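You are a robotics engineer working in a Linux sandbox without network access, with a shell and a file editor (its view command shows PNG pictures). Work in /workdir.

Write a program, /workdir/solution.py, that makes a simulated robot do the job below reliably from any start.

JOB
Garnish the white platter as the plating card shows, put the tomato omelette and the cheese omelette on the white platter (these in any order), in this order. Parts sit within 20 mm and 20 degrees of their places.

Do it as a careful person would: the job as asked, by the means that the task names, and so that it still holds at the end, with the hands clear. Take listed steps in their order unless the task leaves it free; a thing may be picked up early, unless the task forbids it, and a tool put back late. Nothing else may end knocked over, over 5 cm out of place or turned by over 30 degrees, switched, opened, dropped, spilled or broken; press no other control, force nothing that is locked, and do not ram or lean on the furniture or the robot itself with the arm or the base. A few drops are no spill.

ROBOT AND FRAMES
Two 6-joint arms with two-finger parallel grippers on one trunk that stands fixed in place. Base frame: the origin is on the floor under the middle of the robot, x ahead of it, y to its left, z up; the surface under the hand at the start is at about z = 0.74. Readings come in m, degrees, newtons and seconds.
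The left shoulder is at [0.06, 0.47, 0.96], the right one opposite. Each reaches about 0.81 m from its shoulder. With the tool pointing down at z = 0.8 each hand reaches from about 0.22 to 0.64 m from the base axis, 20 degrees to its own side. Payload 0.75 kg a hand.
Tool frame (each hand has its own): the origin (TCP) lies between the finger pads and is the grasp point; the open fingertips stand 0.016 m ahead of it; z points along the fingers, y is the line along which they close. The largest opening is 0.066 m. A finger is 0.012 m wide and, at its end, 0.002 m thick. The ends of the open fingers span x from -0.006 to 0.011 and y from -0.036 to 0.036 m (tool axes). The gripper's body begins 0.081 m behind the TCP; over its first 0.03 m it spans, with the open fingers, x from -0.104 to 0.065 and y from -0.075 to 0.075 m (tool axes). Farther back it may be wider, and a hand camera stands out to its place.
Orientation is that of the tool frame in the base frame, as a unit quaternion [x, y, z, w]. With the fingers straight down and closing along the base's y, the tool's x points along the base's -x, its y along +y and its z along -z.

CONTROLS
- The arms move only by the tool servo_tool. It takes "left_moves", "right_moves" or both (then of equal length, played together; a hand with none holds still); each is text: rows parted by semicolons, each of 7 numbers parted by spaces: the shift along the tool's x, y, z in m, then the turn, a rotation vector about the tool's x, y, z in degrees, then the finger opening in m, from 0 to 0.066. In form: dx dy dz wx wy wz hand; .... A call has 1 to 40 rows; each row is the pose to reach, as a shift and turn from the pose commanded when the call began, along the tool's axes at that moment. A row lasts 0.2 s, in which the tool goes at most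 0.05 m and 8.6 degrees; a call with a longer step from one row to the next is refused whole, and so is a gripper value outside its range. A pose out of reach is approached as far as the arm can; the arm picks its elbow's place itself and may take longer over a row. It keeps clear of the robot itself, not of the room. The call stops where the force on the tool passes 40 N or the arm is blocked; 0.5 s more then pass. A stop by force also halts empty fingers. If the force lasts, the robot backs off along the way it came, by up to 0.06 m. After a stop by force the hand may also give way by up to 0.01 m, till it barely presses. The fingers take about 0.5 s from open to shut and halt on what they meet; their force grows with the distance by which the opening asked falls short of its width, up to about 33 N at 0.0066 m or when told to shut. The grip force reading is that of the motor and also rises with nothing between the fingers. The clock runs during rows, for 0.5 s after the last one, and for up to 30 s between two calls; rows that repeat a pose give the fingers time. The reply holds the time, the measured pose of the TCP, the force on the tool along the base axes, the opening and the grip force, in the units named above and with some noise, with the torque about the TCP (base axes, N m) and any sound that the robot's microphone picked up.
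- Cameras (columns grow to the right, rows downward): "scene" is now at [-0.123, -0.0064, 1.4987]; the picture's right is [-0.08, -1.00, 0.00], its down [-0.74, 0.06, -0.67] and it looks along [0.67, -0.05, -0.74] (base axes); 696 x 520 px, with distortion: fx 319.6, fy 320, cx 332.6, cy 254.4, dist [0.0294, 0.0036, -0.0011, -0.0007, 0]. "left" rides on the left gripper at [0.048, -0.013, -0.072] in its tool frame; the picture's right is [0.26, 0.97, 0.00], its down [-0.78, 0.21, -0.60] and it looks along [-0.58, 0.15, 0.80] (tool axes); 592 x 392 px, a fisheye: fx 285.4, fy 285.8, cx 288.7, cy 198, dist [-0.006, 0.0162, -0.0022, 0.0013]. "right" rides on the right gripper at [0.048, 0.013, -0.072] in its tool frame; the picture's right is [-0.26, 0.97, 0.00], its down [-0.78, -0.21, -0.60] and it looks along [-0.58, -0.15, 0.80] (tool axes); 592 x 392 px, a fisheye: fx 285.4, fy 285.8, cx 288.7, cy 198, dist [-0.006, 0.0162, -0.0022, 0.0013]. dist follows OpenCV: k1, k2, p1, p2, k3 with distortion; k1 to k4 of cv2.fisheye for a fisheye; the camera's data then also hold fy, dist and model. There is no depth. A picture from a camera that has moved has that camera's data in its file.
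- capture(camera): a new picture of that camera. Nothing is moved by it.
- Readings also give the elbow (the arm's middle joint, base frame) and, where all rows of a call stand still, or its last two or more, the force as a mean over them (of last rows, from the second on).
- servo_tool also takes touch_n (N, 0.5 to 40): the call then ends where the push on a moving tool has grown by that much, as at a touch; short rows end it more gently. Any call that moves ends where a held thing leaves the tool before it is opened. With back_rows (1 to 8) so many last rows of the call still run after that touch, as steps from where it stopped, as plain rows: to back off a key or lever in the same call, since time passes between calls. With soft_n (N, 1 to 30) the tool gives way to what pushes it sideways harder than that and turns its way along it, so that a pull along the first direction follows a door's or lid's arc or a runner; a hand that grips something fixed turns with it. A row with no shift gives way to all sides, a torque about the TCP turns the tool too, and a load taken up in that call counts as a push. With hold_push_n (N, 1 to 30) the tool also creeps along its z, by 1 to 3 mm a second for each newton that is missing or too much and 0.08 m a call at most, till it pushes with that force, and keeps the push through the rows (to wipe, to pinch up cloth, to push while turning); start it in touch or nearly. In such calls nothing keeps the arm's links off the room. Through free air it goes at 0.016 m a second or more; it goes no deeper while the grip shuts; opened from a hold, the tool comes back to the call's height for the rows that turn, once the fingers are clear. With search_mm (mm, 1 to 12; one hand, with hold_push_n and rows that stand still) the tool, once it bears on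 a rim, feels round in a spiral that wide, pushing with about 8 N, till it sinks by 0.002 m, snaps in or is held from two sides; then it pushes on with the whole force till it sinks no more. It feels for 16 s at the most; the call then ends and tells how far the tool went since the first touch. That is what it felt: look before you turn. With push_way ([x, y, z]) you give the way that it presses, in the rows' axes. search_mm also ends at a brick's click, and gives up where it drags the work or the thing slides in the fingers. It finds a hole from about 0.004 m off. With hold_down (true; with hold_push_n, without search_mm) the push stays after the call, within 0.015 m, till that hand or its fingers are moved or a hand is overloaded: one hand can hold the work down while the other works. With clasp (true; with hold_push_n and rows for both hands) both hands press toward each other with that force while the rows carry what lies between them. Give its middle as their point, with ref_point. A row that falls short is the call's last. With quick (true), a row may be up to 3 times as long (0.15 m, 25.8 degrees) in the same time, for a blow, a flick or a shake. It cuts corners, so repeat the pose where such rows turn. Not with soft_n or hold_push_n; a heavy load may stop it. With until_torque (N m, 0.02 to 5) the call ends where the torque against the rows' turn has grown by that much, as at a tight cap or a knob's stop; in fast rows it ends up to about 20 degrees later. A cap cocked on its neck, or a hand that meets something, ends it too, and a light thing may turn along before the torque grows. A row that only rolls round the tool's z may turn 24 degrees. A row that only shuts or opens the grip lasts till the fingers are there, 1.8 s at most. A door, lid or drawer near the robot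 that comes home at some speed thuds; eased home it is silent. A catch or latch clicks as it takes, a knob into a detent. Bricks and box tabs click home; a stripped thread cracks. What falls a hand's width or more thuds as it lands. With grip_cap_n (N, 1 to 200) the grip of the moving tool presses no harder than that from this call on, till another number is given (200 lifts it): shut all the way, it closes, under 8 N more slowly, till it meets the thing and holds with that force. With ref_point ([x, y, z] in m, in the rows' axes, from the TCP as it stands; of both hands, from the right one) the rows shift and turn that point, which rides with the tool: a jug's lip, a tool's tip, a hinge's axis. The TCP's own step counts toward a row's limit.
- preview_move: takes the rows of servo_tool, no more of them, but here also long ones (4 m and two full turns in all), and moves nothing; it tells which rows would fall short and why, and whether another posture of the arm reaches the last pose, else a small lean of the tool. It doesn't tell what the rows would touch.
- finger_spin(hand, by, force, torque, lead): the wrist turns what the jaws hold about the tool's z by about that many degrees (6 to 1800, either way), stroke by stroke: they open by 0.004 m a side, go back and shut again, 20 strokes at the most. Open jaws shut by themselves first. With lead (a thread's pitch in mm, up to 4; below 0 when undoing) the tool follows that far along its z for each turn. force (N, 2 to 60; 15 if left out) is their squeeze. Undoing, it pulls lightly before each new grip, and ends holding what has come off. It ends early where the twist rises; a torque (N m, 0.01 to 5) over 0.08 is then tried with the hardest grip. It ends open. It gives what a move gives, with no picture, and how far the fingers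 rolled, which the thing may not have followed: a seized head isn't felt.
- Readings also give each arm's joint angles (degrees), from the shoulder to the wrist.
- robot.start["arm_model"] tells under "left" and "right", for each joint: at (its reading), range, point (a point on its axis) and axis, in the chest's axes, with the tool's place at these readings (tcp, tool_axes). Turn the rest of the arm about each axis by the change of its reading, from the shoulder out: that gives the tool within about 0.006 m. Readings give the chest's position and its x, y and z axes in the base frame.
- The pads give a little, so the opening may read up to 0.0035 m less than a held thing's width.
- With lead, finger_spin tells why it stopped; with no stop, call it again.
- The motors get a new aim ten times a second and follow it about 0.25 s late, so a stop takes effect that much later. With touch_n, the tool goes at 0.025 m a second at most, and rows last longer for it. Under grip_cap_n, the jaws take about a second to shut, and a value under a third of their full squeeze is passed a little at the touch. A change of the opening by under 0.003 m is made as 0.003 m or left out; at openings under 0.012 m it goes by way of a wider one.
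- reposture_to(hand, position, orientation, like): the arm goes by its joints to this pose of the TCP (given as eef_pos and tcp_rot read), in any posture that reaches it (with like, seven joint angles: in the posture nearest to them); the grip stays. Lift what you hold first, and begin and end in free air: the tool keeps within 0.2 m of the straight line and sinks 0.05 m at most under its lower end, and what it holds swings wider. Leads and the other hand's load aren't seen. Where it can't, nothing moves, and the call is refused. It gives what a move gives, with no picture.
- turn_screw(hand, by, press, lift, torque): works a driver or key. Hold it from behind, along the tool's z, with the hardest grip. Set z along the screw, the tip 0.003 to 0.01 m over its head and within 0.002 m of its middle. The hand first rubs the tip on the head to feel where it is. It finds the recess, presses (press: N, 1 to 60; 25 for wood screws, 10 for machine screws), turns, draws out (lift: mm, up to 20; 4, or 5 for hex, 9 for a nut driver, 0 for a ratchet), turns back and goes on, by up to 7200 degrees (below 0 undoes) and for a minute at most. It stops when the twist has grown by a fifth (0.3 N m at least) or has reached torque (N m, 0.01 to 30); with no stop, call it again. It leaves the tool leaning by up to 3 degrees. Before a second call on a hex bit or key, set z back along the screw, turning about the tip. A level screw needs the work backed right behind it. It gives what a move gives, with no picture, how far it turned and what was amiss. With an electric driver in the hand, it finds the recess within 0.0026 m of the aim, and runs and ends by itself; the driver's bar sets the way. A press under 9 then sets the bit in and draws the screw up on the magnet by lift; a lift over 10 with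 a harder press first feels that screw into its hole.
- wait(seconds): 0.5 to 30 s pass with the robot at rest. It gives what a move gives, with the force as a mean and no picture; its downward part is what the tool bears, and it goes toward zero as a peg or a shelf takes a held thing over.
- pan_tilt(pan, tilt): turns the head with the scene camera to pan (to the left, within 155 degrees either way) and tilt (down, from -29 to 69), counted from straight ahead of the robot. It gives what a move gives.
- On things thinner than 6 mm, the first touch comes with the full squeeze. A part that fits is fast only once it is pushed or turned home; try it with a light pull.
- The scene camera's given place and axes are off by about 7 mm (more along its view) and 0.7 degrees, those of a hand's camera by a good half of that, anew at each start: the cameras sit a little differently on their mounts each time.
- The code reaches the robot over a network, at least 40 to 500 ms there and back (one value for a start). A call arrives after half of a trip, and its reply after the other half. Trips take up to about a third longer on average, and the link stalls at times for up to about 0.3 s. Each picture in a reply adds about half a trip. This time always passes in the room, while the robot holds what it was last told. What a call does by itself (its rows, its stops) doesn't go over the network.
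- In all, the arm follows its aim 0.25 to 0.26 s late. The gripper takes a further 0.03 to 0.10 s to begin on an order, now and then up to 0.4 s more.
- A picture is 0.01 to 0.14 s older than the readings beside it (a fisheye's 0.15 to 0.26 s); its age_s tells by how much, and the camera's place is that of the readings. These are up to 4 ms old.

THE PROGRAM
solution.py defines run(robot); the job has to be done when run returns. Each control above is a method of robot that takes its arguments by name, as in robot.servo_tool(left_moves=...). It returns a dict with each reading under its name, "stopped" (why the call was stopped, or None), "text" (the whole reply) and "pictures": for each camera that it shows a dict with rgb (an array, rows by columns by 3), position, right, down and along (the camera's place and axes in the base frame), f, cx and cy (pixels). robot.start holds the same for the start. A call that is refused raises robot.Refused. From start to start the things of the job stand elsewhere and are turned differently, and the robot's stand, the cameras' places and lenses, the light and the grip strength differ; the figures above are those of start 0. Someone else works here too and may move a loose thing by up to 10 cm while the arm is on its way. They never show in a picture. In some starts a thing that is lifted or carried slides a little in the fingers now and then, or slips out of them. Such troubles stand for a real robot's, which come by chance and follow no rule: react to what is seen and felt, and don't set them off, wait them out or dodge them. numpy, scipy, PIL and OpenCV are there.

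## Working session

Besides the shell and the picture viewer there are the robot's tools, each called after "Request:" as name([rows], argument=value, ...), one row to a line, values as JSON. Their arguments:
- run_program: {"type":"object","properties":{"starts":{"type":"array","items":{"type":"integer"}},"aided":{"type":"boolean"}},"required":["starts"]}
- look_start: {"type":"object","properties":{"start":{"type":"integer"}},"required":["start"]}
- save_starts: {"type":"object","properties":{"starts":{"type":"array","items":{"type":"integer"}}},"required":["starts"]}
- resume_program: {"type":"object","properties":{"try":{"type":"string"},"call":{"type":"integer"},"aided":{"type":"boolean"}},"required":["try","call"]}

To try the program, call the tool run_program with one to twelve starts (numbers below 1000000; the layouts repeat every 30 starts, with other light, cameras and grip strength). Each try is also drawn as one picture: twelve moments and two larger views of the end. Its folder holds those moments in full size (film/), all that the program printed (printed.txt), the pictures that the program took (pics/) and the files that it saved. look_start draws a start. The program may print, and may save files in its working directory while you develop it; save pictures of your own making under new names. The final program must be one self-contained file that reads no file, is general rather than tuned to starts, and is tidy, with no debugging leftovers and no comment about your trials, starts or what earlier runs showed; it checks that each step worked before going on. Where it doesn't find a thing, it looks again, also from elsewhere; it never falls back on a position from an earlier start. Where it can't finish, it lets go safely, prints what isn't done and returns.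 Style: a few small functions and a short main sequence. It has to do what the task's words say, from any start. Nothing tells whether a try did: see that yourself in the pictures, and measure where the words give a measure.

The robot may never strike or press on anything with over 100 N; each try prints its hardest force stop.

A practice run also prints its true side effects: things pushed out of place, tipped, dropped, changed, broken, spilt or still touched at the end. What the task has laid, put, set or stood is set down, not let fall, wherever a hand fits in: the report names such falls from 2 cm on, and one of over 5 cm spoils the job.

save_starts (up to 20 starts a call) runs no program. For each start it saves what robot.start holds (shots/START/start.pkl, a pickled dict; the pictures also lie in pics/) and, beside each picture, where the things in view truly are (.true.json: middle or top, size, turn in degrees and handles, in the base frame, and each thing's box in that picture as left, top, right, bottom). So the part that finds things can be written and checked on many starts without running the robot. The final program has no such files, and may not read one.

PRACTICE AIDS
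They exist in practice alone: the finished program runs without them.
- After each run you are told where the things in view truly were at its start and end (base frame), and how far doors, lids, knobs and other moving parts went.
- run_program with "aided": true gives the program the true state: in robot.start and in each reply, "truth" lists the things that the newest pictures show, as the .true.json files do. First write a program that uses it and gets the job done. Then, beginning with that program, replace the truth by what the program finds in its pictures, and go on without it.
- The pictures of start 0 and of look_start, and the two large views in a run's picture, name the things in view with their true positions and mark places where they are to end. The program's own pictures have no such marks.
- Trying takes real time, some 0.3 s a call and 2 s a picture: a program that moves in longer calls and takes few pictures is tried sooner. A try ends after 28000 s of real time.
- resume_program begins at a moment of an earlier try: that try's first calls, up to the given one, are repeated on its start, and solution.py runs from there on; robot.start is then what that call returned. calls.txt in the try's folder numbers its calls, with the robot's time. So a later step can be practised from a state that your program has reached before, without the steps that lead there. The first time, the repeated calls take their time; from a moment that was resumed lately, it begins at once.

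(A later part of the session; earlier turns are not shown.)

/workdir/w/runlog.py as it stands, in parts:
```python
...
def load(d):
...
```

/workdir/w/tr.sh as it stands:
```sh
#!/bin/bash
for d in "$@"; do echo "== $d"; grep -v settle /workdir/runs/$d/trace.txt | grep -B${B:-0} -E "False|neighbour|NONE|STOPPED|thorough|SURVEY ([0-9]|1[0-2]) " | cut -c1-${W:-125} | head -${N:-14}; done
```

```bash
cd /workdir/w; cat src/g_find.py src/h_plan.py src/i_main.py
```

```text
# ---------------------------------------------------------------- finding the parts

def edge_field(image, floor):
    """Edge directions as complex numbers with doubled angles, of size near 1 where the step is above floor."""
    slope = (cv2.Sobel(image, -1, 1, 0) + 1j * cv2.Sobel(image, -1, 0, 1)) / 8
    field = (np.atleast_3d(slope) ** 2).sum(-1)
    return field / (abs(field) + floor ** 2)


class Chart:
    """Several views blended into one picture from straight above, in colours relative to the table's."""

    def __init__(self, world, views):
        self.grid, ground = table_grid(CELL, TABLE), Relief(world, bare=True).heights
        self.grid[..., 2] = cv2.GaussianBlur(np.minimum(ground, TABLE + 0.04), (0, 0), 3) + 0.011
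        wood = (ground == TABLE) & (abs(self.grid[..., 0] - world.places[1, 0] - 0.07) < 0.25) & (abs(self.grid[..., 1] + 0.1) < 0.5)
        total, weights = 0, 1e-9
        for view in views:
            colour, clear = view.look_up(view.project(self.grid))
            rays = view.frame[:3, 3] - self.grid
            weight = cv2.blur(cv2.erode(clear * 1.0, np.ones((7, 7))), (7, 7)) * unit(rays)[..., 2] ** 8 / length(rays) ** 3
            if view is views[0]:
                colour = first = colour - np.median(colour[wood], 0)
            total += weight[..., None] * (colour - np.median((colour - first)[(weight > weight.max() / 5) & (ground < 0.8)], 0))
            weights += weight
        self.colour, self.ground = total / weights[..., None], ground
        self.edges = edge_field(self.colour * [1, 2, 2], 0.04)

    def likeness(self, colour):
        return np.exp(-length((self.colour - colour) / [0.5, 0.16, 0.14]) ** 2 / (1 + abs(colour[1]) + abs(colour[2])) ** 2)

    def match(self, pieces, colour, yaws):
        """For each cell, how well a footprint fits there by its edges and its first piece's colour, and at which yaw."""
        size, likeness, scores = int(length(np.vstack(pieces)).max() / CELL) + 4, self.likeness(colour), []
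        for yaw in yaws:
            masks = [paint(np.zeros((2 * size + 1,) * 2), apply(turn(yaw), piece), CELL, 1, np.full(2, -size * CELL)) for piece in pieces]
            rim = edge_field(cv2.GaussianBlur(np.max(masks, 0), (0, 0), 1), 0.15)
            edges = cv2.filter2D(self.edges.real, -1, rim.real) + cv2.filter2D(self.edges.imag, -1, rim.imag)
            scores.append(edges / abs(rim).sum() * cv2.filter2D(likeness, -1, masks[0] / masks[0].sum()).clip(0) ** 0.5)
        return np.max(scores, 0) * (self.ground < TABLE + 0.058), np.array(yaws)[np.argmax(scores, 0)]

    def candidates(self, kind, taken, count):
        """The likeliest places for a kind of part, away from the points that are taken."""
        score, yaw = self.match([kind.shape], kind.colour, [0] if kind.round else range(0, 360, 10))
        if kind is OMELETTE:
            score *= 2 * cv2.blur(abs(self.edges), (11, 11))
        else:
            score *= self.ground < TABLE + 0.03
        if kind is POT:
            score *= cv2.filter2D(self.likeness((-0.6, -0.1, -0.35)), -1, np.pad(np.zeros((15, 15)), 6, constant_values=0.01))
        found = []
        for _ in range(count):
            for point in taken + [frame[:3, 3] for frame, _ in found]:
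                score[length(self.grid[..., :2] - point[:2]) < 0.03] = 0
            cell = np.unravel_index(score.argmax(), score.shape)
            found.append((pose(self.grid[cell]) @ turn(yaw[cell]), score[cell]))
        return found


def outline_score(kind, frame, views):
    """The share of a part's visible outline that lies on edges in the views; its faces' rims add to that."""
    outer, inner = [], []
    for view in views:
        slack = 0.6 + kind.slack * view.magnification(frame[:3, 3])
        for index, pixels in enumerate(view.outline(kind, frame)):
            edges, trust = find_edges(view, pixels, outward(pixels), round(1 + 1.5 * slack), kind.contrast)
            hits = trust * np.exp(-(length(edges - pixels) / slack) ** 2 / 2)
            (inner if index else outer).extend(hits[view.look_up(pixels)[1]] - 0.3 * bool(index))
    return (sum(outer) + sum(inner) / 2) / max(len(outer), 30)


def fit_part(kind, frame, views, spread, reaches):
    """Shift and turn a part, by about spread, until its outline lies on the edges in the views."""
    def placed(values):
        return pose(frame[:3, 3]) @ nudge(values) @ pose(rotation=frame[:3, :3])

    def sights(values):
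        there = placed(values)
        return [(view, inverse @ there, kind.outline, kind.contrast) for view, inverse in zip(views, inverses)]

    inverses = [np.linalg.inv(view.frame) for view in views]
    frame = placed(align(sights, np.zeros(6), np.array(spread), reaches))
    return Part(kind, frame, outline_score(kind, frame, views))


def best_views(views, point, count=4):
    around = point + ring(0.02, 0, 8)
    worth = [view.look_up(view.project(around))[1].mean() ** 2 / length(view.frame[:3, 3] - point) for view in views]
    return [views[index] for index in np.argsort(worth)[::-1][:count] if worth[index] > 0]


def sweep(kind, frames, views, rise):
    """The frames, each shifted to where its outline best follows the edges in the views, best first."""
    steps = np.arange(-0.018, 0.019, 0.003)
    shifts, centre = block(steps, steps, np.arange(-0.002, rise + 0.003, 0.002)), frames[0][:3, 3]
    scores = np.zeros((len(frames), len(shifts)))
    for view in views:
        field = edge_field(view.colour * [1, 2, 2], 0.03) * view.clear
        field = cv2.GaussianBlur(np.dstack([field.real, field.imag]), (0, 0), 0.0013 * view.magnification(centre))
        offsets = view.project(centre + shifts) - view.project(centre[None])
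        for score, frame in zip(scores, frames):
            loops = view.outline(kind, frame)
            across = (np.vstack([outward(loop) for loop in loops])[::2] @ [1, 1j]) ** 2
            score += sample(field, np.vstack(loops)[::2] + offsets[:, None]).reshape(len(shifts), -1) @ across.view(float)
    return [pose(shifts[scores[index].argmax()]) @ frames[index] for index in np.argsort(-scores.max(1))]


def locate(kind, guess, views, ground):
    """The pose near a guess that fits the views best: lying flat, or else leaning, on edge or overturned."""
    views, yaw = best_views(views, guess[:3, 3]), angles_of(guess)[0]
    if not views:
        return Part(kind, guess)
    radius = 0.015 if kind is OMELETTE else 0.012 + length(kind.shape).max()
    nearby = ground.heights[length(ground.grid[..., :2] - guess[:2, 3]) < radius]
    low, rise = nearby.min(), min(np.ptp(nearby), 0.016) * (kind is not OMELETTE)
    scale = max(view.magnification(guess[:3, 3]) for view in views) / 1000

    def best_fit(turns, tilt):
        starts = [pose((*guess[:2, 3], low - apply(each, kind.shape)[:, 2].min())) @ each for each in turns]
        if kind.contrast is None:
            starts, reaches = sweep(kind, starts, views, rise)[:5], np.array([3, 2, 1, 0])
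        else:
            starts, reaches = [lifted(starts[0], rise / 2)], np.array([14, 10, 7, 5, 4])
        spread = [0.01, 0.01, 0.002 + rise / 4, tilt, tilt, 15]
        return max((fit_part(kind, start, views, spread, np.round(2 + scale * reaches)) for start in starts), key=lambda part: part.score)

    fits = [(0, best_fit(turn(yaw + np.arange(0, 360 if kind is TOAST else 1, 10)), 0.01))]
    if kind is TOAST:
        fits.append((0.08, best_fit(turn(np.arange(0, 360, 10), 0, -90), 3)))
    if kind.contrast is None and rise > 0.002:
        for doubt, tilts in [(0.05, (15, 30, 45))] + [(0.15, (130, 145))] * (kind is MUSHROOM):
            ways = block(range(0, 360, 40), tilts, [0] if kind.round else (-10, 0, 10))
            fits.append((doubt, best_fit([turn(way, tilt) @ turn(yaw + spin - way) for way, tilt, spin in ways], 12 if doubt < 0.1 else 4)))
    return max(fits, key=lambda fit: fit[1].score - fit[0])[1]


def find_parts(world, views):
    """Look for the spatula and for as many parts of each kind as the card needs."""
    chart = Chart(world, views)
    score, yaw = chart.match(SPATULA, (0, 0.35, 0.35), range(-30, 31))
    cell = np.unravel_index(score.argmax(), score.shape)
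    world.spatula = on_table(*chart.grid[cell][:2], yaw[cell]) if score[cell] > 0.25 else None
    world.parts = []
    ground = Relief(world)
    for kind in (POT, PARSLEY, TOMATO, OMELETTE, TOAST, MUSHROOM):
        needed, found = sum(step[0] is kind for step in PLATING), []
        for guess, likeness in chart.candidates(kind, [part.centre for part in world.parts], needed + 4):
            if sum(worth > 1.05 for worth, _ in found) < needed and likeness > 0.1:
                part = locate(kind, guess, views[1:], ground)
                others = world.parts + [other for _, other in found]
                if part.score > 0.3 and all(length(part.centre - other.centre) > 0.025 for other in others):
                    found.append((part.score + likeness, part))
        world.parts += [part for _, part in sorted(found, key=lambda pair: -pair[0])[:needed]]

# ---------------------------------------------------------------- planning a transfer

PAD = np.array([0.0035, 0, 0.016])  # the middle between the fingertips, in the tool's frame
GAPS = ((0.010, 0), (0.006, 0.4), (0.0035, 1.2))  # room between an open finger and the part, and its cost


@dataclass
class Transfer:
    """How one hand takes a part to a goal: tool poses and finger openings at both ends."""
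    cost: float
    hand: Hand = None
    goal: np.ndarray = None
    pick: np.ndarray = None
    place: np.ndarray = None
    width: float = 0
    pick_opening: float = 0
    place_opening: float = 0


def cheapest(transfers):
    return min(transfers, key=lambda transfer: transfer.cost)


def grasps(kind, standing, thorough):
    """Tool poses in a part's frame, with the part's width between the fingers and a cost for each."""
    skews = (0, -15, 15, -30, 30) if kind is TOAST and not standing else [0]
    depths = [-1] if kind is OMELETTE else (2, 4, 6.5, 9, 13)
    options = product([0] if kind.round else (0, 180), skews, range(-128, 129, 4 if thorough else 8), depths, (0, 4, 7)[:1 + 2 * (thorough and kind.round)])
    side, skew, lean, depth, short = np.array(list(options)).T
    upright = turn(0, 0, 90 * standing)
    across = kind.shape @ upright[:3, :3]
    waist = across[abs(across[:, 1]) > abs(across[:, 1]).max() - 1e-4, 2].mean() * (not standing)
    width = np.ptp(across[:, 1]) / np.cos(np.radians(skew))
    middle = pose(np.c_[-width / 2 * np.sin(np.radians(skew)) - short / 1000, 0 * skew, waist + 0 * skew])
    tools = middle @ upright @ turn(side + skew, lean) @ DOWN @ pose(np.outer(depth / 1000, [0, 0, 1]) - PAD)
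    return tools, width, abs(skew) / 10 + short / 3 + np.interp(depth, (2, 4, 9), (1.6, 0.5, 0)) * (kind is not OMELETTE)


def retreat(tool, distance):
    """A tool pose drawn back as straight up as the flat sides of its fingers allow."""
    across = tool[..., :3, 1]
    return pose(distance * unit([0, 0, 1] - across * across[..., 2:])) @ tool


def tool_costs(hand, relief, tools, widths, gaps):
    """The cost of having the tool at each pose around a part, and the best opening there."""
    cost, opening = np.full(tools.shape[:-2], np.inf), np.zeros(tools.shape[:-2])
    usable = tools[..., 2, 2] < -0.55
    for distance in (0, 0.035):
        usable[usable] = hand.reaches(retreat(tools[usable], distance)) if usable.any() else []
    if not usable.any():
        return cost, opening
    tools, widths = tools[usable], np.broadcast_to(widths, usable.shape)[usable]
    fingers, body = hand_points(0)
    sides = np.repeat([[0, 0.5, 0], [0, -0.5, 0]], len(fingers) // 2, 0)

    def crowding(openings):
        overlap = relief.overlap(apply(tools, fingers + sides * openings[:, None, None]))
        return np.where(overlap[:, 0] < -0.0005, np.clip(overlap / 0.003 + 0.7, 0, 1) @ [3, 2, 0.8, 0.3], np.inf)

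    openings = np.array([np.minimum(widths + 2 * gap, OPEN) for gap, _ in gaps])
    shut = crowding(widths)
    costs = np.array([np.maximum(shut, crowding(each)) + extra for each, (_, extra) in zip(openings, gaps)])
    clearance = -relief.overlap(apply(tools, body))[:, -2:]
    yaw, lean, roll = angles_of(tools @ DOWN).T
    span = length(hand.posture(tools)[0] - hand.shoulder)
    strain = (wrap(yaw - hand.facing) / 110) ** 2 + ((lean - 8) / 45) ** 2 + (roll / 25) ** 2 + np.interp(span, (0.57, 0.6), (0, 1))
    cost[usable] = costs.min(0) + strain + np.where(clearance[:, 0] > 0.002, np.interp(clearance[:, 1], (0, 0.015), (3, 0)), np.inf)
    opening[usable] = openings[costs.argmin(0), np.arange(len(tools))]
    return cost, opening


def resting(kind, frames, relief):
    """The frames, raised or lowered until the part rests on what is below it."""
    return pose(relief.overlap(apply(frames, kind.shape))[..., :1] * [0, 0, 1]) @ frames


def free_spots(kind, goal, relief):
    """The goal at each yaw allowed, shifted a little where something is in the way, and the cost of each."""
    shifts = np.vstack([[0, 0, 0], ring(0.004, 0, 8), ring(0.008, 0, 8), ring(0.011, 0, 8)])
    spots = pose(shifts) @ (goal @ turn(kind.yaws))[:, None]
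    overlap = relief.overlap(apply(spots, kind.shape))
    cost = np.clip(overlap / 0.003, 0, 1) @ [4, 2, 0.3, 0] + length(shifts) / 0.006 + np.where(overlap[..., 0] > 0.002, np.inf, 0)
    return spots[np.arange(len(spots)), cost.argmin(1)], cost.min(1) + (np.abs(kind.yaws) / 7) ** 1.5 * (kind is TOAST)


def plan_transfer(hand, relief, part, goal, tilts, thorough):
    """The best way for a hand to take a part to a goal, where it may be let go tilted by one of these angles."""
    kind, tilts = part.kind, np.union1d(tilts, np.negative(tilts))
    standing = kind is TOAST and abs(part.frame[2, 2]) < 0.4
    tools, widths, cost = grasps(kind, standing, thorough)
    ways = block(range(0, 360 if kind.round else 1, 5 if thorough else 15), [0], [0] if standing else (-16, -8, 0, 8, 16))
    picks = (part.frame @ turn(*ways.T))[:, None] @ tools
    pick_cost, pick_opening = tool_costs(hand, relief, picks, widths, [(0.0045, 0)] if kind is OMELETTE else GAPS)
    pick_cost += (ways[:, 2:] / 11) ** 2 + cost
    held = np.argsort(pick_cost.min(0))[:min(np.isfinite(pick_cost.min(0)).sum(), 200)]
    if not len(held):
        return Transfer(np.inf)
    spots, spot_cost = free_spots(kind, goal, relief)
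    spot, lean, roll = np.array(list(product(range(len(spots)), [0] if standing else tilts, tilts if standing else (-8, 0, 8)))).T
    ends = spots[spot] @ turn(0, lean, roll)
    places = (ends if kind is OMELETTE else resting(kind, ends, relief))[:, None] @ tools[held]
    place_cost, place_opening = tool_costs(hand, relief, places, widths[held], ((0.005, 0), (0.003, 0.5)))
    place_cost += (spot_cost[spot] + abs(lean / 10) ** 1.5 + abs(roll / 8) ** 1.5)[:, None]
    total = pick_cost.min(0)[held] + place_cost.min(0)
    best = total.argmin()
    pick, place = (pick_cost[:, held[best]].argmin(), held[best]), (place_cost[:, best].argmin(), best)
    return Transfer(total[best], hand, spots[spot[place[0]]], picks[pick], places[place], widths[held[best]], pick_opening[pick], place_opening[place])


def on_platter(world, kind, x, y, yaw):
    return world.platter @ pose((x, y, 0.006 - kind.shape[:, 2].min())) @ turn(yaw)


def plan(world, part, goal, thorough=False):
    """The next transfer toward a goal: straight there, or else to a stop in the platter's middle for a new grip."""
    def best(start, end, tilts=(0, 8, 16)):
        return cheapest(plan_transfer(hand, relief, start, end, tilts, thorough and start is part) for hand in world.hands)

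    relief, kind = Relief(world, without=part), part.kind
    options = [best(part, goal)]
    if options[0].cost > 6:
        for y, yaw in product((-0.03, 0.04), [0] if kind.round else range(0, 360, 60)):
            first = best(part, on_platter(world, kind, -0.01, y, yaw), (0, 16) if part.frame[2, 2] > 0.5 else (0, 16, 32, 44, 54))
            if np.isfinite(first.cost):
                first.cost += best(Part(kind, first.goal), goal).cost + 0.5
                options.append(first)
    return cheapest(options) if thorough or np.isfinite(cheapest(options).cost) else plan(world, part, goal, True)

# ---------------------------------------------------------------- the job

TUCK = 0.008  # how far the half-shut fingers follow the sloping wall of an omelette's well
# Views for a survey: the thing looked at, a point on it, and the hand's distance, yaw and lean.
STATIONS = {
    "left": [("iron", -0.03, 0, 0.19, 0, 0), ("iron", 0, 0, 0.16, -60, 10), ("platter", 0, 0.03, 0.2, -30, 15),
             ("platter", -0.02, 0.03, 0.17, -95, 10), ("platter", 0.02, 0.06, 0.12, -55, 35), ("platter", 0, 0.12, 0.15, 25, 0)],
    "right": [("platter", 0.02, 0.03, 0.13, 55, 35), ("platter", 0, -0.06, 0.19, 15, -10), ("board", 0.13, 0.17, 0.17, 35, 15),
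              ("board", 0.25, -0.02, 0.17, 5, 20), ("board", 0.17, -0.13, 0.17, -20, 10), ("board", 0.13, -0.02, 0.2, 0, 5),
              ("board", 0, -0.05, 0.19, 75, 0), ("board", 0.02, 0, 0.2, 0, 0), ("board", 0, 0.03, 0.19, -70, 0),
              ("board", -0.05, -0.13, 0.17, -20, 0), ("board", -0.11, 0, 0.2, 0, -5)]}


def survey(world):
    """Look over the whole table, from other angles each time, and find everything afresh."""
    swing = (0, 12, -12)[world.surveys % 3]
    world.surveys += 1
    make_way(world, None)
    world.robot.pan_tilt(pan=swing / 2 - 10, tilt=52)
    overview = View(world.robot.capture(camera="scene")["pictures"]["scene"])
    world.places, views = find_landmarks(overview), []
    for hand in world.hands:
        own = [look_at(hand, world, apply(getattr(world, name), [[x, y, 0]])[0], distance, yaw + swing, lean)
               for name, x, y, distance, yaw, lean in STATIONS[hand.side]]
        hand.fingers = View(dict(own[0].lens, rgb=np.max([view.lens["rgb"] for view in own], 0)))
        views += own
    calibrate(world, world.hands, overview, views, (40, 30, 20, 14, 10, 6, 4, 3))
    find_parts(world, [overview] + views)


def refit(part, views):
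    """A part fitted anew close to where it is thought to be."""
    return fit_part(part.kind, part.frame, views, (0.003, 0.003, 0.001, 0.01, 0.01, 3), (12, 8, 5, 4))


def inspect(world, part, neighbours):
    """Look at a part closely from two sides. Returns whether it and those neighbours that show are still there."""
    hand = min(world.hands, key=lambda hand: length(part.centre - hand.shoulder) + 0.3 * length(part.centre - hand.tool[:3, 3]))
    bearing = np.degrees(np.arctan2(*(part.centre - hand.shoulder)[1::-1]))
    views = [look_at(hand, world, part.centre, distance, bearing + yaw, lean) for distance, yaw, lean in ((0.085, -35, 20), (0.06, 35, 10))]
    seen = locate(part.kind, part.frame, views, Relief(world, without=part))
    if min(outline_score(part.kind, seen.frame, [view]) for view in views) < 0.45:
        return False
    part.frame, part.score = seen.frame, seen.score
    shown = [other for other in neighbours if views[-1].look_up(views[-1].outline(other.kind, other.frame)[0])[1].mean() > 0.8]
    return all(refit(other, views[-1:]).score > 0.3 for other in shown)


def in_place(world, part, step):
    kind, shift = step[0], np.linalg.inv(on_platter(world, *step)) @ part.frame
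    level = abs(shift[2, 2]) if kind is TOAST else shift[2, 2]
    facing = shift[1, 1] if kind is TOAST else 1
    near = length(shift[:2, 3]) < (0.03 if kind is OMELETTE else 0.014) and abs(shift[2, 3]) < 0.007
    return part.kind is kind and near and min(level, facing) > np.cos(np.radians(15))


def holds(hand, transfer):
    return hand.grip == 0 and transfer.width / 5 < hand.opening < transfer.width + 0.007


def pick_up(world, part, transfer):
    """Hover over the part, aim once more, go down and grip it. Returns whether the hand has lifted it."""
    hand, hover = transfer.hand, retreat(transfer.pick, 0.035)
    make_way(world, hand)
    hand.grip = transfer.pick_opening
    if not (travel(hand, Relief(world), hover) and hand.settle(hover)):
        return False
    seen = refit(part, [hand.look()])
    target = seen.frame @ np.linalg.inv(part.frame) @ transfer.pick
    if seen.score < 0.4 or length(seen.centre - part.centre) > 0.007:
        return False
    if hand.settle(retreat(target, 0.007)) and hand.settle(target):
        if part.kind is OMELETTE:
            hand.set_grip(0.044)
            hand.settle(lifted(target, -TUCK))
        hand.set_grip(0)
    if not holds(hand, transfer):
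        hand.set_grip(transfer.pick_opening)
    hand.move(hover, pace=0.012)
    return holds(hand, transfer)


def put_down(world, part, transfer):
    """Carry the part over, lower it until it rests, and let go."""
    hand, hover = transfer.hand, retreat(transfer.place, 0.025)
    load = apply(np.linalg.inv(transfer.pick) @ part.frame, part.kind.shape)
    travel(hand, Relief(world, without=part), hover, load)
    if holds(hand, transfer):
        hand.settle(retreat(transfer.place, 0.007))
        hand.settle(lifted(transfer.place, -0.001 - TUCK * (part.kind is OMELETTE)))
        part.frame = transfer.goal
    hand.set_grip(transfer.place_opening)
    hand.move(retreat(transfer.place, 0.05), pace=0.015)


def choose(world, step, failures):
    """The nearest part that is free for a step and has given the least trouble; None while one of its kind is lost."""
    parts = [part for part in world.parts if part.kind is step[0]]
    if len(parts) == sum(other[0] is step[0] for other in PLATING):
        goal = on_platter(world, *step)[:3, 3]
        spare = [part for part in parts if not any(in_place(world, part, other) for other in PLATING if other is not step)]
        return min(spare, key=lambda part: length(part.centre - goal) + sum(length(part.centre - spot) < 0.02 for spot in failures))


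def serve(world, step):
    """Bring a part to its place on the platter and see that it lies there. After any surprise, survey anew."""
    failures, surveys = [], world.surveys
    for _ in range(10):
        part = choose(world, step, failures)
        neighbours = [other for other in world.parts if part and world.surveys == surveys and length(other.centre - part.centre) < 0.15]
        if part and inspect(world, part, neighbours):
            if in_place(world, part, step):
                return
            transfer = plan(world, part, on_platter(world, *step))
            if np.isfinite(transfer.cost) and pick_up(world, part, transfer):
                put_down(world, part, transfer)
                continue
            failures.append(part.centre)
        if world.surveys == surveys + 5:
            break
        survey(world)
    raise Trouble(f"no {step[0].name} could be brought to its place")


def undone(world, steps):
    return [step for step in steps if not any(in_place(world, part, step) for part in world.parts)]


def run(robot):
    world = World(robot)
    try:
        survey(world)
        for steps in (GARNISH, GARNISH, PLATING, PLATING):
            if undone(world, steps):
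                for step in undone(world, steps):
                    serve(world, step)
                survey(world)
    except (Trouble, robot.Refused) as trouble:
        print("Stopped:", trouble)
    make_way(world, None)
    missing = [step[0].name for step in undone(world, PLATING)]
    print("Not in place: " + ", ".join(missing) if missing else "The platter is ready.")
```

```bash
cd /workdir/w; cat dev_tail.py rp.py r1.py build.sh; N=30 ./tr.sh 014_start66 014_start68 014_start69 014_start64 014_start60 014_start61
```

```text
# ---- dev recorder
import pickle as _pickle, traceback as _tb, time as _time
class _Rec:
    def __init__(s, robot): s._r=robot; s.start=robot.start; s.Refused=robot.Refused; s.log=[]
    def __getattr__(s, name):
        def call(**kw):
            r=getattr(s._r,name)(**kw)
            c=dict(r); c['pictures']={k:{a:b for a,b in v.items() if a!='rgb'} for k,v in r.get('pictures',{}).items()}
            if r.get('stopped'): _say('  STOPPED',r['stopped'])
            s.log.append((name,kw,c)); return r
        return call
NOTES=[]; _LINES=[]; _W={}
def _say(*a): _LINES.append('%4d '%len(REC.log)+' '.join(map(str,a)))
def _f(f): return '%s t%d y%d'%((f[:3,3]*1000).round().astype(int),np.degrees(np.arccos(np.clip(f[2,2],-1,1))),angles_of(f)[0])
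def _state(w): return dict(places=w.places.copy(),scene=w.scene_errors.copy(),errors=[h.errors.copy() for h in w.hands],spatula=w.spatula,parts=[(p.kind.name,p.frame.copy(),p.score) for p in w.parts])
def _wrap(name,after):
    fn=globals()[name]
    def g(*a,**k):
        n0=len(REC.log); w=[x for x in a if isinstance(x,World)]; before=_state(w[0]) if w else None; part=[x for x in a if isinstance(x,Part)]; pi=w[0].parts.index(part[0]) if w and part and part[0] in w[0].parts else None
        r=fn(*a,**k); NOTES.append((name,n0,len(REC.log),before,_state(w[0]) if w else None,pi)); after(r,*a,**k); return r
    globals()[name]=g
_wrap('survey',lambda r,w:_say('SURVEY',len(w.parts),w.places[0].round(4),' '.join('%s%.2f'%(p.kind.name[:3],p.score) for p in w.parts),'undone',len(undone(w,PLATING))))
_wrap('inspect',lambda r,w,p,n:_say('inspect',p.kind.name,r,'%.2f'%p.score,_f(p.frame)))
_wrap('plan',lambda t,w,p,g,*a:_say('  plan'+' thorough'*len(a),'NONE' if not np.isfinite(t.cost) else '%s c%.1f pick %s %s o%d | place %s o%d goal %s'%(t.hand.side[0],t.cost,(t.pick[:3,3]*1000).round().astype(int),angles_of(t.pick@DOWN).round().astype(int),t.pick_opening*1000,angles_of(t.place@DOWN).round().astype(int),t.place_opening*1000,_f(t.goal))))
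_wrap('pick_up',lambda r,w,p,t:_say('  pick',r,'open %.1f width %.1f'%(t.hand.opening*1000,t.width*1000)))
_wrap('put_down',lambda r,w,p,t:_say('  put',p.frame is t.goal))
_settle=Hand.settle
def _s(h,t):
    n=len(REC.log); r=_settle(h,t); _say('      settle',len(REC.log)-n,((h.tool[:3,3]-t[:3,3])*1000).round(1),'lead',((h.aim[:3,3]-h.reading[:3,3])*1000).round(1),'o%.1f'%(h.opening*1000)); return r
Hand.settle=_s
_refit=refit
def refit(p,views):
    import sys; r=_refit(p,views)
    if sys._getframe(1).f_code.co_name=='pick_up': _say('    hover %.2f'%r.score,((r.centre-p.centre)*1000).round(1))
    elif r.score<.5: _say('    neighbour %s %.2f'%(p.kind.name,r.score),_f(p.frame))
    return r
_run=run
def run(robot):
    rec=_Rec(robot); globals()['REC']=rec; t=_time.time()
    try: _run(rec)
    except Exception: print(_tb.format_exc()[-1200:])
    finally:
        st=dict(rec.start); _pickle.dump((st,rec.log,NOTES),open('log.pkl','wb')); open('trace.txt','w').write('\n'.join(_LINES)+'\n')
        print('calls',len(rec.log),{n:sum(x[0]==n for x in NOTES) for n in('survey','pick_up','put_down')},'%.0fs'%(_time.time()-t))
"""Offline replay of notes in new-style logs."""
from core import *
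import core,time,sys
from r1 import pics,mont
from multiprocessing import Pool
K={k.name:k for k in (TOMATO,TOAST,POT,MUSHROOM,PARSLEY,OMELETTE)}
TN={'tomato slice':TOMATO,'toast triangle':TOAST,'blue relish pot':POT,'grilled mushroom':MUSHROOM,'parsley tuft':PARSLEY,'tomato omelette':OMELETTE,'cheese omelette':OMELETTE}
def tilt(f): return np.degrees(np.arccos(np.clip(f[2,2],-1,1)))
class Run:
    def __init__(s,d): s.d=d; s.P,s.start,s.log,s.notes=pics(d)
    def world(s,S):
        w=World(s); w.places,w.scene_errors,w.spatula=S['places'].copy(),S['scene'],S['spatula']; w.parts=[Part(K[n],f.copy(),c) for n,f,c in S['parts']]
        for h,e in zip(w.hands,S['errors']): h.errors=e
        return w
    def views(s,w,n0,n1):
        out=[]; H={h.side:h for h in w.hands}
        for i in range(max(n0-6,0),n1):
            n,kw,r=s.log[i]
            if n=='capture' and i>=n0:
                c=kw['camera']; pic=dict(r['pictures'][c],rgb=cv2.imread(s.P[i+1])[...,::-1].copy()); v=View(pic,H.get(c)); v.call=i+1
                if c=='scene': v.frame=v.given@nudge(w.scene_errors)
                out.append(v)
            elif 'left_eef_pos' in r:
                for h in w.hands: h.read(r)
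        return out
    def note(s,name,end): return [n for n in s.notes if n[0]==name and n[2]==end][0]
    def case(s,n):
        w=s.world(n[4] if n[0]=='survey' else n[3]); return w,s.views(w,n[1],n[2]),None if n[5] is None else w.parts[n[5]]
def crop(v,c,half=80,zoom=1.3):
    p=v.project(np.array([c]))[0]; M=np.array([[zoom,0,zoom*(half-p[0])],[0,zoom,zoom*(half-p[1])]])
    return cv2.warpAffine(v.lens['rgb'][...,::-1].copy(),M,(int(round(2*half*zoom)),)*2,flags=cv2.INTER_CUBIC),M
def show(v,p,half=70,size=260,gam=.8,text=''):
    im,M=crop(v,p.centre,half,size/2/half); im=(255*(im/255.)**gam).astype(np.uint8)
    for q in np.vstack(v.outline(p.kind,p.frame)): cv2.circle(im,tuple(((M@[*q,1])*16).astype(int)),12,(255,255,0),-1,cv2.LINE_AA,4)
    cv2.putText(im,text,(2,14),0,.45,(255,0,0),1); return im
def torgb(c):
    g=c[...,0]-(c[...,1]-c[...,2])/3; return np.clip(np.exp(np.dstack([g-c[...,2],g,g+c[...,1]]))-10,0,255).astype(np.uint8)
import sys,pickle,glob,os,cv2,numpy as np
from montage import mont
def pics(d):
    d='/workdir/runs/'+d; st,log,notes=pickle.load(open(d+'/log.pkl','rb'))
    fs=[f for f in sorted(glob.glob(d+'/pics/*.png'),key=lambda f:int(os.path.basename(f).split('_')[0])) if not os.path.basename(f).startswith('000')]
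    ids=[i+1 for i,(n,kw,r) in enumerate(log) if n=='capture']; fs=fs[len(fs)-len(ids):]
    return dict(zip(ids,fs)),st,log,notes
if __name__=='__main__':
    P,*_=pics(sys.argv[1]); ims=[]
    for a in sys.argv[2:]:
        i=max(k for k in P if k<=int(a)); im=cv2.imread(P[i]); im=cv2.resize((255*(im/255.)**.8).astype(np.uint8),(592,392)); cv2.putText(im,str(i),(4,20),0,.7,(255,255,255),2); ims.append(im)
    cv2.imwrite('m0.png',mont(ims,min(len(ims),2 if len(ims)<=4 else 3)))
#!/bin/bash
# build.sh [extra files...] -> core.py (importable) and ../solution.py
cd /workdir/w; cat src/*.py > core.py; cat core.py "$@" > ../solution.py
== 014_start66
  69     neighbour omelette 0.45 [447 198 788] t0 y143
--
 137   STOPPED stopped in row 19 (right hand): the held thing left the tool; the commanded pose is now the measured one
--
 149 inspect tomato slice False 0.99 [318  60 752] t0 y35
--
 492   STOPPED stopped in row 20 (left hand): the held thing left the tool; the commanded pose is now the measured one
 495   put False
 499 inspect omelette False 0.81 [447 305 787] t0 y37
== 014_start68
  72   pick False open 63.0 width 43.2
--
 148   STOPPED stopped in row 4 (right hand): the held thing left the tool; the commanded pose is now the measured one
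--
 152   put False
== 014_start69
 305   pick False open 52.5 width 33.6
--
 504 inspect omelette False 0.85 [423 -21 759] t0 y-55
== 014_start64
== 014_start60
== 014_start61
 100   plan thorough r c5.4 pick [ 774 -358  760] [24 52  0] o63 | place [41 44  0] o53 goal [393 101 752] t0 y41
```

```bash
cd /workdir/w; ls ../runs/014_start66 | head -20; grep -n "" ../runs/014_start66/trace.txt | sed -n '1,45p' | cut -c1-170
```

```text
calls.txt
film
film.png
log.pkl
pics
printed.txt
solution.py
trace.txt
1:  39 SURVEY 13 [ 0.4026 -0.0455  5.246 ] rel0.92 par0.87 tom1.03 tom1.03 tom0.85 tom0.82 ome0.68 ome0.63 toa0.95 toa0.72 mus0.93 mus0.95 mus0.88 undone 13
2:  43 inspect tomato slice True 0.87 [ 282 -280  755] t23 y2
3:  43   plan r c2.4 pick [ 280 -281  769] [155  10  -9] o63 | place [50 32  0] o53 goal [467  74 752] t0 y50
4:  48       settle 4 [-0.6 -0.7 -1.9] lead [-2.7 -0.6  0. ] o63.0
5:  49     hover 0.82 [1.6 0.1 0.1]
6:  53       settle 4 [ 0.5  1.1 -0.5] lead [ 0.5  0.4 -1.2] o63.0
7:  54       settle 1 [-0.2 -0.1  0.9] lead [ 0.7  0.5 -2.1] o63.0
8:  56   pick True open 39.4 width 43.2
9:  58       settle 1 [ 0.4 -0.1  0.1] lead [-0.5  3.3  2.3] o39.4
10:  63       settle 5 [1.4 1.3 0.2] lead [-4.5 -0.1 -1. ] o39.4
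11:  65   put True
12:  69     neighbour omelette 0.45 [447 198 788] t0 y143
13:  69 inspect tomato slice True 0.91 [470  77 753] t0 y48
14:  73 inspect tomato slice True 0.92 [ 291 -450  756] t29 y2
15:  73   plan r c4.0 pick [ 287 -448  770] [136   4  -6] o63 | place [50 24  0] o53 goal [417  69 752] t0 y50
16:  76       settle 2 [ 0.1 -0.   0. ] lead [ 1.5 -3.4 -0.9] o63.0
17:  77     hover 0.93 [ 0.8 -0.2  0.1]
18:  81       settle 4 [ 0.2  0.7 -0.5] lead [-3.6 -2.5 -1. ] o63.0
19:  83       settle 2 [ 0.6 -0.   0.3] lead [-4.7 -2.7 -3.1] o63.0
20:  85   pick True open 37.1 width 43.2
21:  87       settle 1 [-0.3 -0.6 -0.3] lead [-1.6  2.5 -0.9] o37.1
22:  90       settle 3 [ 1.   0.2 -0.1] lead [-3.1  2.1 -1. ] o37.0
23:  92   put True
24:  96 inspect tomato slice True 0.94 [419  70 753] t0 y52
25: 100 inspect tomato slice True 0.97 [ 452 -545  746] t0 y0
26: 100   plan r c0.7 pick [ 452 -545  761] [30 16  0] o63 | place [35 16  0] o53 goal [367  65 752] t0 y35
27: 102       settle 1 [1.  0.4 0.2] lead [-4.9 -3.8 -3.5] o63.0
28: 103     hover 1.04 [ 0.7  0.7 -0.7]
29: 104       settle 1 [-0.5 -0.5 -0.8] lead [-4.5 -3.3 -2.7] o63.0
30: 105       settle 1 [-0.8 -0.7  0.5] lead [-3.7 -2.6 -3.3] o63.0
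31: 107   pick True open 38.0 width 43.2
32: 112       settle 4 [-0.5 -0.9 -1.4] lead [-1.8  3.6  1.8] o38.0
33: 113       settle 1 [-0.3 -0.4  0.2] lead [-1.5  4.   1.6] o38.0
34: 115   put True
35: 119 inspect tomato slice True 0.90 [369  65 753] t0 y35
36: 123 inspect tomato slice True 0.99 [ 589 -516  746] t0 y0
37: 123   plan r c0.8 pick [ 590 -515  761] [45  8  0] o63 | place [35  8  0] o53 goal [318  60 752] t0 y35
38: 127       settle 3 [ 0.4 -0.5 -0.2] lead [ 0.7 -4.3  1.4] o63.0
39: 128     hover 1.02 [ 0.3  0.3 -0.2]
40: 132       settle 4 [-1.1 -0.6 -1.5] lead [-1.3 -2.1 -1.4] o63.0
41: 135       settle 3 [-0.   0.5 -0.5] lead [ 0.8 -2.8  0.5] o63.0
42: 137   pick True open 39.2 width 43.2
43: 137   STOPPED stopped in row 19 (right hand): the held thing left the tool; the commanded pose is now the measured one
44: 141       settle 3 [ 1.  -0.3  0.2] lead [-3.4  1.6 -2.6] o0.0
45: 143       settle 2 [-0.6  0.4 -1. ] lead [-2.9  0.9 -2.8] o0.0
```

```bash
cd /workdir/w; awk '$1>=470' ../runs/014_start66/trace.txt | cut -c1-170; echo; awk '$1>=130 && $1<=200' ../runs/014_start68/trace.txt | cut -c1-170; cat r2.py
```

```text
 473 inspect omelette True 0.81 [397 -77 759] t0 y127
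 478 inspect omelette True 0.81 [447 305 787] t0 y37
 478   plan l c3.0 pick [446 305 807] [-142    8    0] o57 | place [-50   8   0] o58 goal [398   0 759] t0 y130
 480       settle 1 [-0.5 -0.4 -0.1] lead [3.  1.9 0.2] o58.8
 481     hover 0.86 [ 1.9 -2.4  0.2]
 484       settle 3 [ 0.6  0.2 -0.4] lead [0.9 0.3 1.6] o58.8
 487       settle 3 [ 0.   0.1 -0.1] lead [-1.6  0.8 -1.7] o58.8
 490       settle 2 [-0.9  0.5 -0.3] lead [ 2.1 -0.7 -0.1] o44.1
 492   pick True open 25.4 width 48.9
 492   STOPPED stopped in row 20 (left hand): the held thing left the tool; the commanded pose is now the measured one
 495   put False
 499 inspect omelette False 0.81 [447 305 787] t0 y37
 537 SURVEY 13 [ 0.4036 -0.0473  5.3921] rel0.92 par0.81 tom0.83 tom0.81 tom0.78 tom0.69 ome0.71 ome0.64 toa0.85 toa0.85 mus0.81 mus0.80 mus0.74 undone 0
 541 inspect omelette True 0.79 [389   6 758] t0 y133
 579 SURVEY 13 [ 0.4017 -0.0473  5.357 ] rel0.89 par0.90 tom0.84 tom0.82 tom0.78 tom0.74 ome0.74 ome0.64 toa0.93 toa0.89 mus0.72 mus0.73 mus0.72 undone 0

 130       settle 4 [1.  0.6 0.9] lead [-0.4  1.6  2. ] o38.2
 132   put True
 136 inspect tomato slice True 0.91 [444  61 751] t0 y31
 140 inspect tomato slice True 0.88 [ 280 -419  755] t10 y13
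 140   plan r c2.9 pick [ 280 -421  771] [104  20  -2] o63 | place [30 24  0] o53 goal [393  60 752] t0 y29
 144       settle 3 [ 0.4  0.3 -1.1] lead [-3.7 -1.9 -1.3] o63.0
 145     hover 0.75 [ 0.2 -0.3 -0.4]
 146       settle 1 [ 0.4 -0.   0.7] lead [-4.2 -1.8 -2. ] o63.0
 147       settle 1 [0.  0.1 0. ] lead [-4.2 -1.7 -2.1] o63.0
 148   STOPPED stopped in row 4 (right hand): the held thing left the tool; the commanded pose is now the measured one
 149   pick True open 16.8 width 43.2
 152   put False
 156 inspect tomato slice True 0.76 [ 276 -417  754] t0 y16
 156   plan r c2.8 pick [ 279 -417  763] [1 0 0] o63 | place [30 16  0] o53 goal [393  60 752] t0 y29
 158       settle 1 [ 0.9 -0.2 -0.4] lead [-2.1  0.3 -0.7] o61.6
 159     hover 0.94 [ 0.6 -0.5 -0.4]
 161       settle 2 [ 0.   0.1 -0.2] lead [-2.3 -0.7 -1.4] o61.6
 162       settle 1 [ 0.2 -0.7  0.4] lead [-2.5 -0.  -1.8] o61.6
 164   pick True open 38.2 width 43.2
 169       settle 4 [-0.4 -0.  -1.9] lead [-0.9  3.7 10.4] o38.2
 173       settle 4 [-0.6 -1.3 -2.3] lead [-0.3  4.2  7.6] o38.2
 175   put True
 179 inspect tomato slice True 0.93 [394  61 751] t0 y30
 183 inspect tomato slice True 1.00 [ 356 -534  746] t0 y-1
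 183   plan r c0.8 pick [ 356 -534  760] [44 16  0] o63 | place [30 16  0] o53 goal [343  61 752] t0 y29
 185       settle 1 [ 0.1 -0.1 -0.4] lead [ 1.6 -2.3  0. ] o63.0
 186     hover 1.03 [-0.1  0.3 -0.3]
 190       settle 4 [ 0.8 -0.4  0. ] lead [-1.4  0.  -1.2] o63.0
 194       settle 4 [-0.2  0.9 -0.6] lead [-2.  -2.8 -1.6] o63.0
 196   pick True open 38.9 width 43.2
 199       settle 2 [ 0.5  0.4 -0.3] lead [-0.4  6.   6.9] o38.9
from r1 import *
st,log,notes=pickle.load(open('/workdir/runs/'+sys.argv[1]+'/log.pkl','rb')); side=sys.argv[2]
for a in sys.argv[3:]:
  lo,hi=map(int,a.split('-'))
  for i in range(lo,hi+1):
    n,kw,r=log[i-1]
    if n=='servo_tool':
        rows=kw[side+'_moves'].split(';') if side+'_moves' in kw else ['0']
        om=[x['centre'] for x in r.get('truth',[]) if x['name'].endswith('omelette')]
        print(i,'t%.1f'%r['time_s'],len(rows),'g',rows[-1].split()[-1],np.round(np.array(r[side+'_eef_pos'])*1000,1),'F',r[side+'_contact_force'],'o',r[side+'_opening'],'gf',r[side+'_gripper_force'],om or '')
    else: print(i,n)
```

```bash
cd /workdir/w; python r2.py 014_start66 right 136-146 | cut -c1-130; python r2.py 014_start66 left 491-497 | cut -c1-230;  python r2.py 014_start68 right 147-153 | cut -c1-130; cat ../runs/014_start66/printed.txt; python - <<'E'
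import pickle
st,log,notes=pickle.load(open('/workdir/runs/014_start66/log.pkl','rb'))
print(log[137][2]['text'][:1500])
print(log[492][2]['text'][:1500])
E
```

```text
136 t242.8 2 g 0.00000 [ 588.1 -523.6  759.5] F [-2.3, 0.4, 1.7] o 0.0392 gf 2.0 [[0.455, 0.296, 0.787], [0.455, 0.193, 0.788]]
137 t244.4 5 g 0.00000 [ 583.7 -521.9  781.8] F [5.6, -1.0, -3.6] o 0.0392 gf 1.8 [[0.455, 0.296, 0.787], [0.455, 0.193, 0.788]]
138 t249.9 28 g 0.00000 [ 399.8 -112.2  820.5] F [-1.5, -1.2, 0.1] o 0.0128 gf 0.1 [[0.455, 0.296, 0.787], [0.455, 0.193, 0.788]]
139 t254.8 21 g 0.00000 [329.7  52.  774.6] F [-4.7, -7.3, 1.7] o 0.0 gf 8.8 [[0.455, 0.296, 0.787], [0.455, 0.193, 0.788]]
140 t256.0 3 g 0.00000 [329.3  52.5 773.2] F [-2.5, -6.6, 1.9] o 0.0 gf 9.1 [[0.455, 0.296, 0.787], [0.455, 0.193, 0.788]]
141 t257.2 3 g 0.00000 [328.8  52.7 772.5] F [-2.4, -6.3, 1.1] o 0.0 gf 9.0 [[0.455, 0.296, 0.787], [0.455, 0.193, 0.788]]
142 t258.4 3 g 0.00000 [328.   53.5 765.7] F [-0.2, -3.0, 0.9] o 0.0 gf 9.0 [[0.455, 0.296, 0.787], [0.455, 0.193, 0.788]]
143 t259.6 3 g 0.00000 [327.3  53.4 763.3] F [-1.2, -4.5, 0.8] o 0.0 gf 8.6 [[0.455, 0.296, 0.787], [0.455, 0.193, 0.788]]
144 t261.2 2 g 0.05320 [327.3  53.5 763.3] F [0.6, 0.3, 0.1] o 0.0528 gf 0.1 [[0.455, 0.296, 0.787], [0.455, 0.193, 0.788]]
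145 t263.0 6 g 0.05320 [325.6  48.9 796. ] F [0.7, 0.7, -2.4] o 0.0528 gf 0.2 [[0.455, 0.296, 0.787], [0.455, 0.193, 0.788]]
146 t265.3 8 g 0.06600 [296.8  34.  816.9] F [2.2, 7.5, -1.3] o 0.0658 gf 0.1 [[0.455, 0.296, 0.787], [0.455, 0.193, 0.788]]
491 t856.1 2 g 0.00000 [455.3 292.1 800.2] F [-1.6, 1.4, 0.8] o 0.0288 gf 1.9 [[0.457, 0.295, 0.787], [0.4, -0.083, 0.758]]
492 t858.5 6 g 0.00000 [447.9 294.3 831.6] F [2.3, 0.1, -3.0] o 0.0254 gf 2.3 [[0.45, 0.298, 0.81], [0.4, -0.083, 0.758]]
493 t863.7 20 g 0.00000 [399.1 -11.5 805.7] F [-0.7, 0.8, 0.4] o 0.0 gf 0.1 [[0.393, 0.003, 0.758], [0.4, -0.083, 0.758]]
494 t865.0 2 g 0.05888 [398.7 -11.7 805.8] F [0.4, 0.2, 0.3] o 0.0588 gf 0.1 [[0.393, 0.003, 0.758], [0.4, -0.083, 0.758]]
495 t866.5 4 g 0.05888 [394.9  -8.8 814.5] F [1.0, -1.9, -2.3] o 0.0588 gf 0.0 [[0.393, 0.003, 0.758], [0.4, -0.083, 0.758]]
496 t869.8 13 g 0.06600 [436.2 326.7 864.9] F [5.4, -0.8, -1.9] o 0.0659 gf 0.1 [[0.393, 0.003, 0.758], [0.4, -0.083, 0.758]]
497 capture
147 t259.9 3 g 0.06320 [ 283.1 -424.   771.3] F [0.0, -0.3, 2.6] o 0.063 gf 0.1 [[0.455, 0.296, 0.787], [0.455, 0.193, 0.788]]
148 t262.8 2 g 0.00000 [ 282.7 -425.   770.3] F [0.1, 0.3, 0.8] o 0.0398 gf 1.4 [[0.455, 0.296, 0.787], [0.455, 0.193, 0.788]]
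149 t264.9 6 g 0.00000 [ 279.5 -421.5  796.5] F [-0.6, 0.1, -0.4] o 0.0168 gf 0.1 [[0.455, 0.296, 0.787], [0.455, 0.193, 0.788]]
150 t270.4 24 g 0.00000 [390.6  53.3 785.9] F [-3.4, -6.0, 1.5] o 0.0 gf 6.6 [[0.455, 0.296, 0.787], [0.455, 0.193, 0.788]]
151 t272.2 2 g 0.05320 [391.1  53.5 785.6] F [1.6, 2.1, -0.9] o 0.0536 gf 0.0 [[0.455, 0.296, 0.787], [0.455, 0.193, 0.788]]
152 t273.6 4 g 0.05320 [389.9  51.1 793.5] F [-0.1, 1.4, -2.7] o 0.0536 gf 0.1 [[0.455, 0.296, 0.787], [0.455, 0.193, 0.788]]
153 t277.5 16 g 0.06600 [ 252.9 -405.9  834.1] F [1.9, 1.8, -1.5] o 0.0655 gf 0.1 [[0.455, 0.296, 0.787], [0.455, 0.193, 0.788]]
The platter is ready.
calls 580 {'survey': 5, 'pick_up': 14, 'put_down': 14} 741s
time_s: 249.9
left_eef_pos: [0.2881, 0.4365, 0.9976]
left_tcp_rot: [-0.002, 1.0, -0.007, 0.001]
left_contact_force: [-0.1, -0.4, 0.8]
left_moment: [0.03, -0.01, 0.01]
left_opening: 0.066
left_gripper_force: 0.0
left_joint angles: [7.6, -23.2, 0.0, 125.1, 0.8, 77.9, 7.6]
left_elbow: [-0.003, 0.4781, 1.2592]
right_eef_pos: [0.3998, -0.1122, 0.8205]
right_tcp_rot: [-0.309, 0.949, 0.025, 0.056]
right_contact_force: [-1.5, -1.2, 0.1]
right_moment: [0.04, -0.1, 0.04]
right_opening: 0.0128
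right_gripper_force: 0.1
right_joint angles: [46.7, 33.4, 0.0, 88.7, -0.8, 51.0, 11.1]
right_elbow: [0.2069, -0.3141, 1.1781]
right joints allow a turn about the tool's z of: [160.0, -180.0]
chest position: [-0.0001, -0.0, 0.96]
chest axes: [[1.0, 0.0, 0.0], [0.0, 1.0, 0.0], [0.0, 0.0, 1.0]]
head pan, tilt: [-10.0, 51.9]
stopped in row 19 (right hand): the held thing left the tool; the commanded pose is now the measured one
time_s: 863.7
left_eef_pos: [0.3991, -0.0115, 0.8057]
left_tcp_rot: [0.408, 0.908, -0.053, 0.073]
left_contact_force: [-0.7, 0.8, 0.4]
left_moment: [0.0, 0.03, 0.01]
left_opening: 0.0
left_gripper_force: 0.1
left_joint angles: [54.5, 51.0, 0.0, 58.5, 1.3, 60.3, 5.5]
left_elbow: [0.217, 0.25, 1.102]
right_eef_pos: [0.2836, -0.4386, 0.9981]
right_tcp_rot: [0.015, 1.0, 0.016, -0.009]
right_contact_force: [0.7, 0.3, -0.7]
right_moment: [-0.03, -0.03, 0.01]
right_opening: 0.0658
right_gripper_force: 0.0
right_joint angles: [6.3, -23.5, 0.0, 125.3, 2.0, 79.1, 7.6]
right_elbow: [-0.0047, -0.477, 1.2588]
left joints allow a turn about the tool's z of: [180.0, -170.0]
chest position: [-0.0001, -0.0, 0.96]
chest axes: [[1.0, 0.0, 0.0], [0.0, 1.0, 0.0], [0.0, 0.0, 1.0]]
head pan, tilt: [-16.0, 51.9]
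stopped in row 20 (left hand): the held thing left the tool; the commanded pose is now the measured one
```

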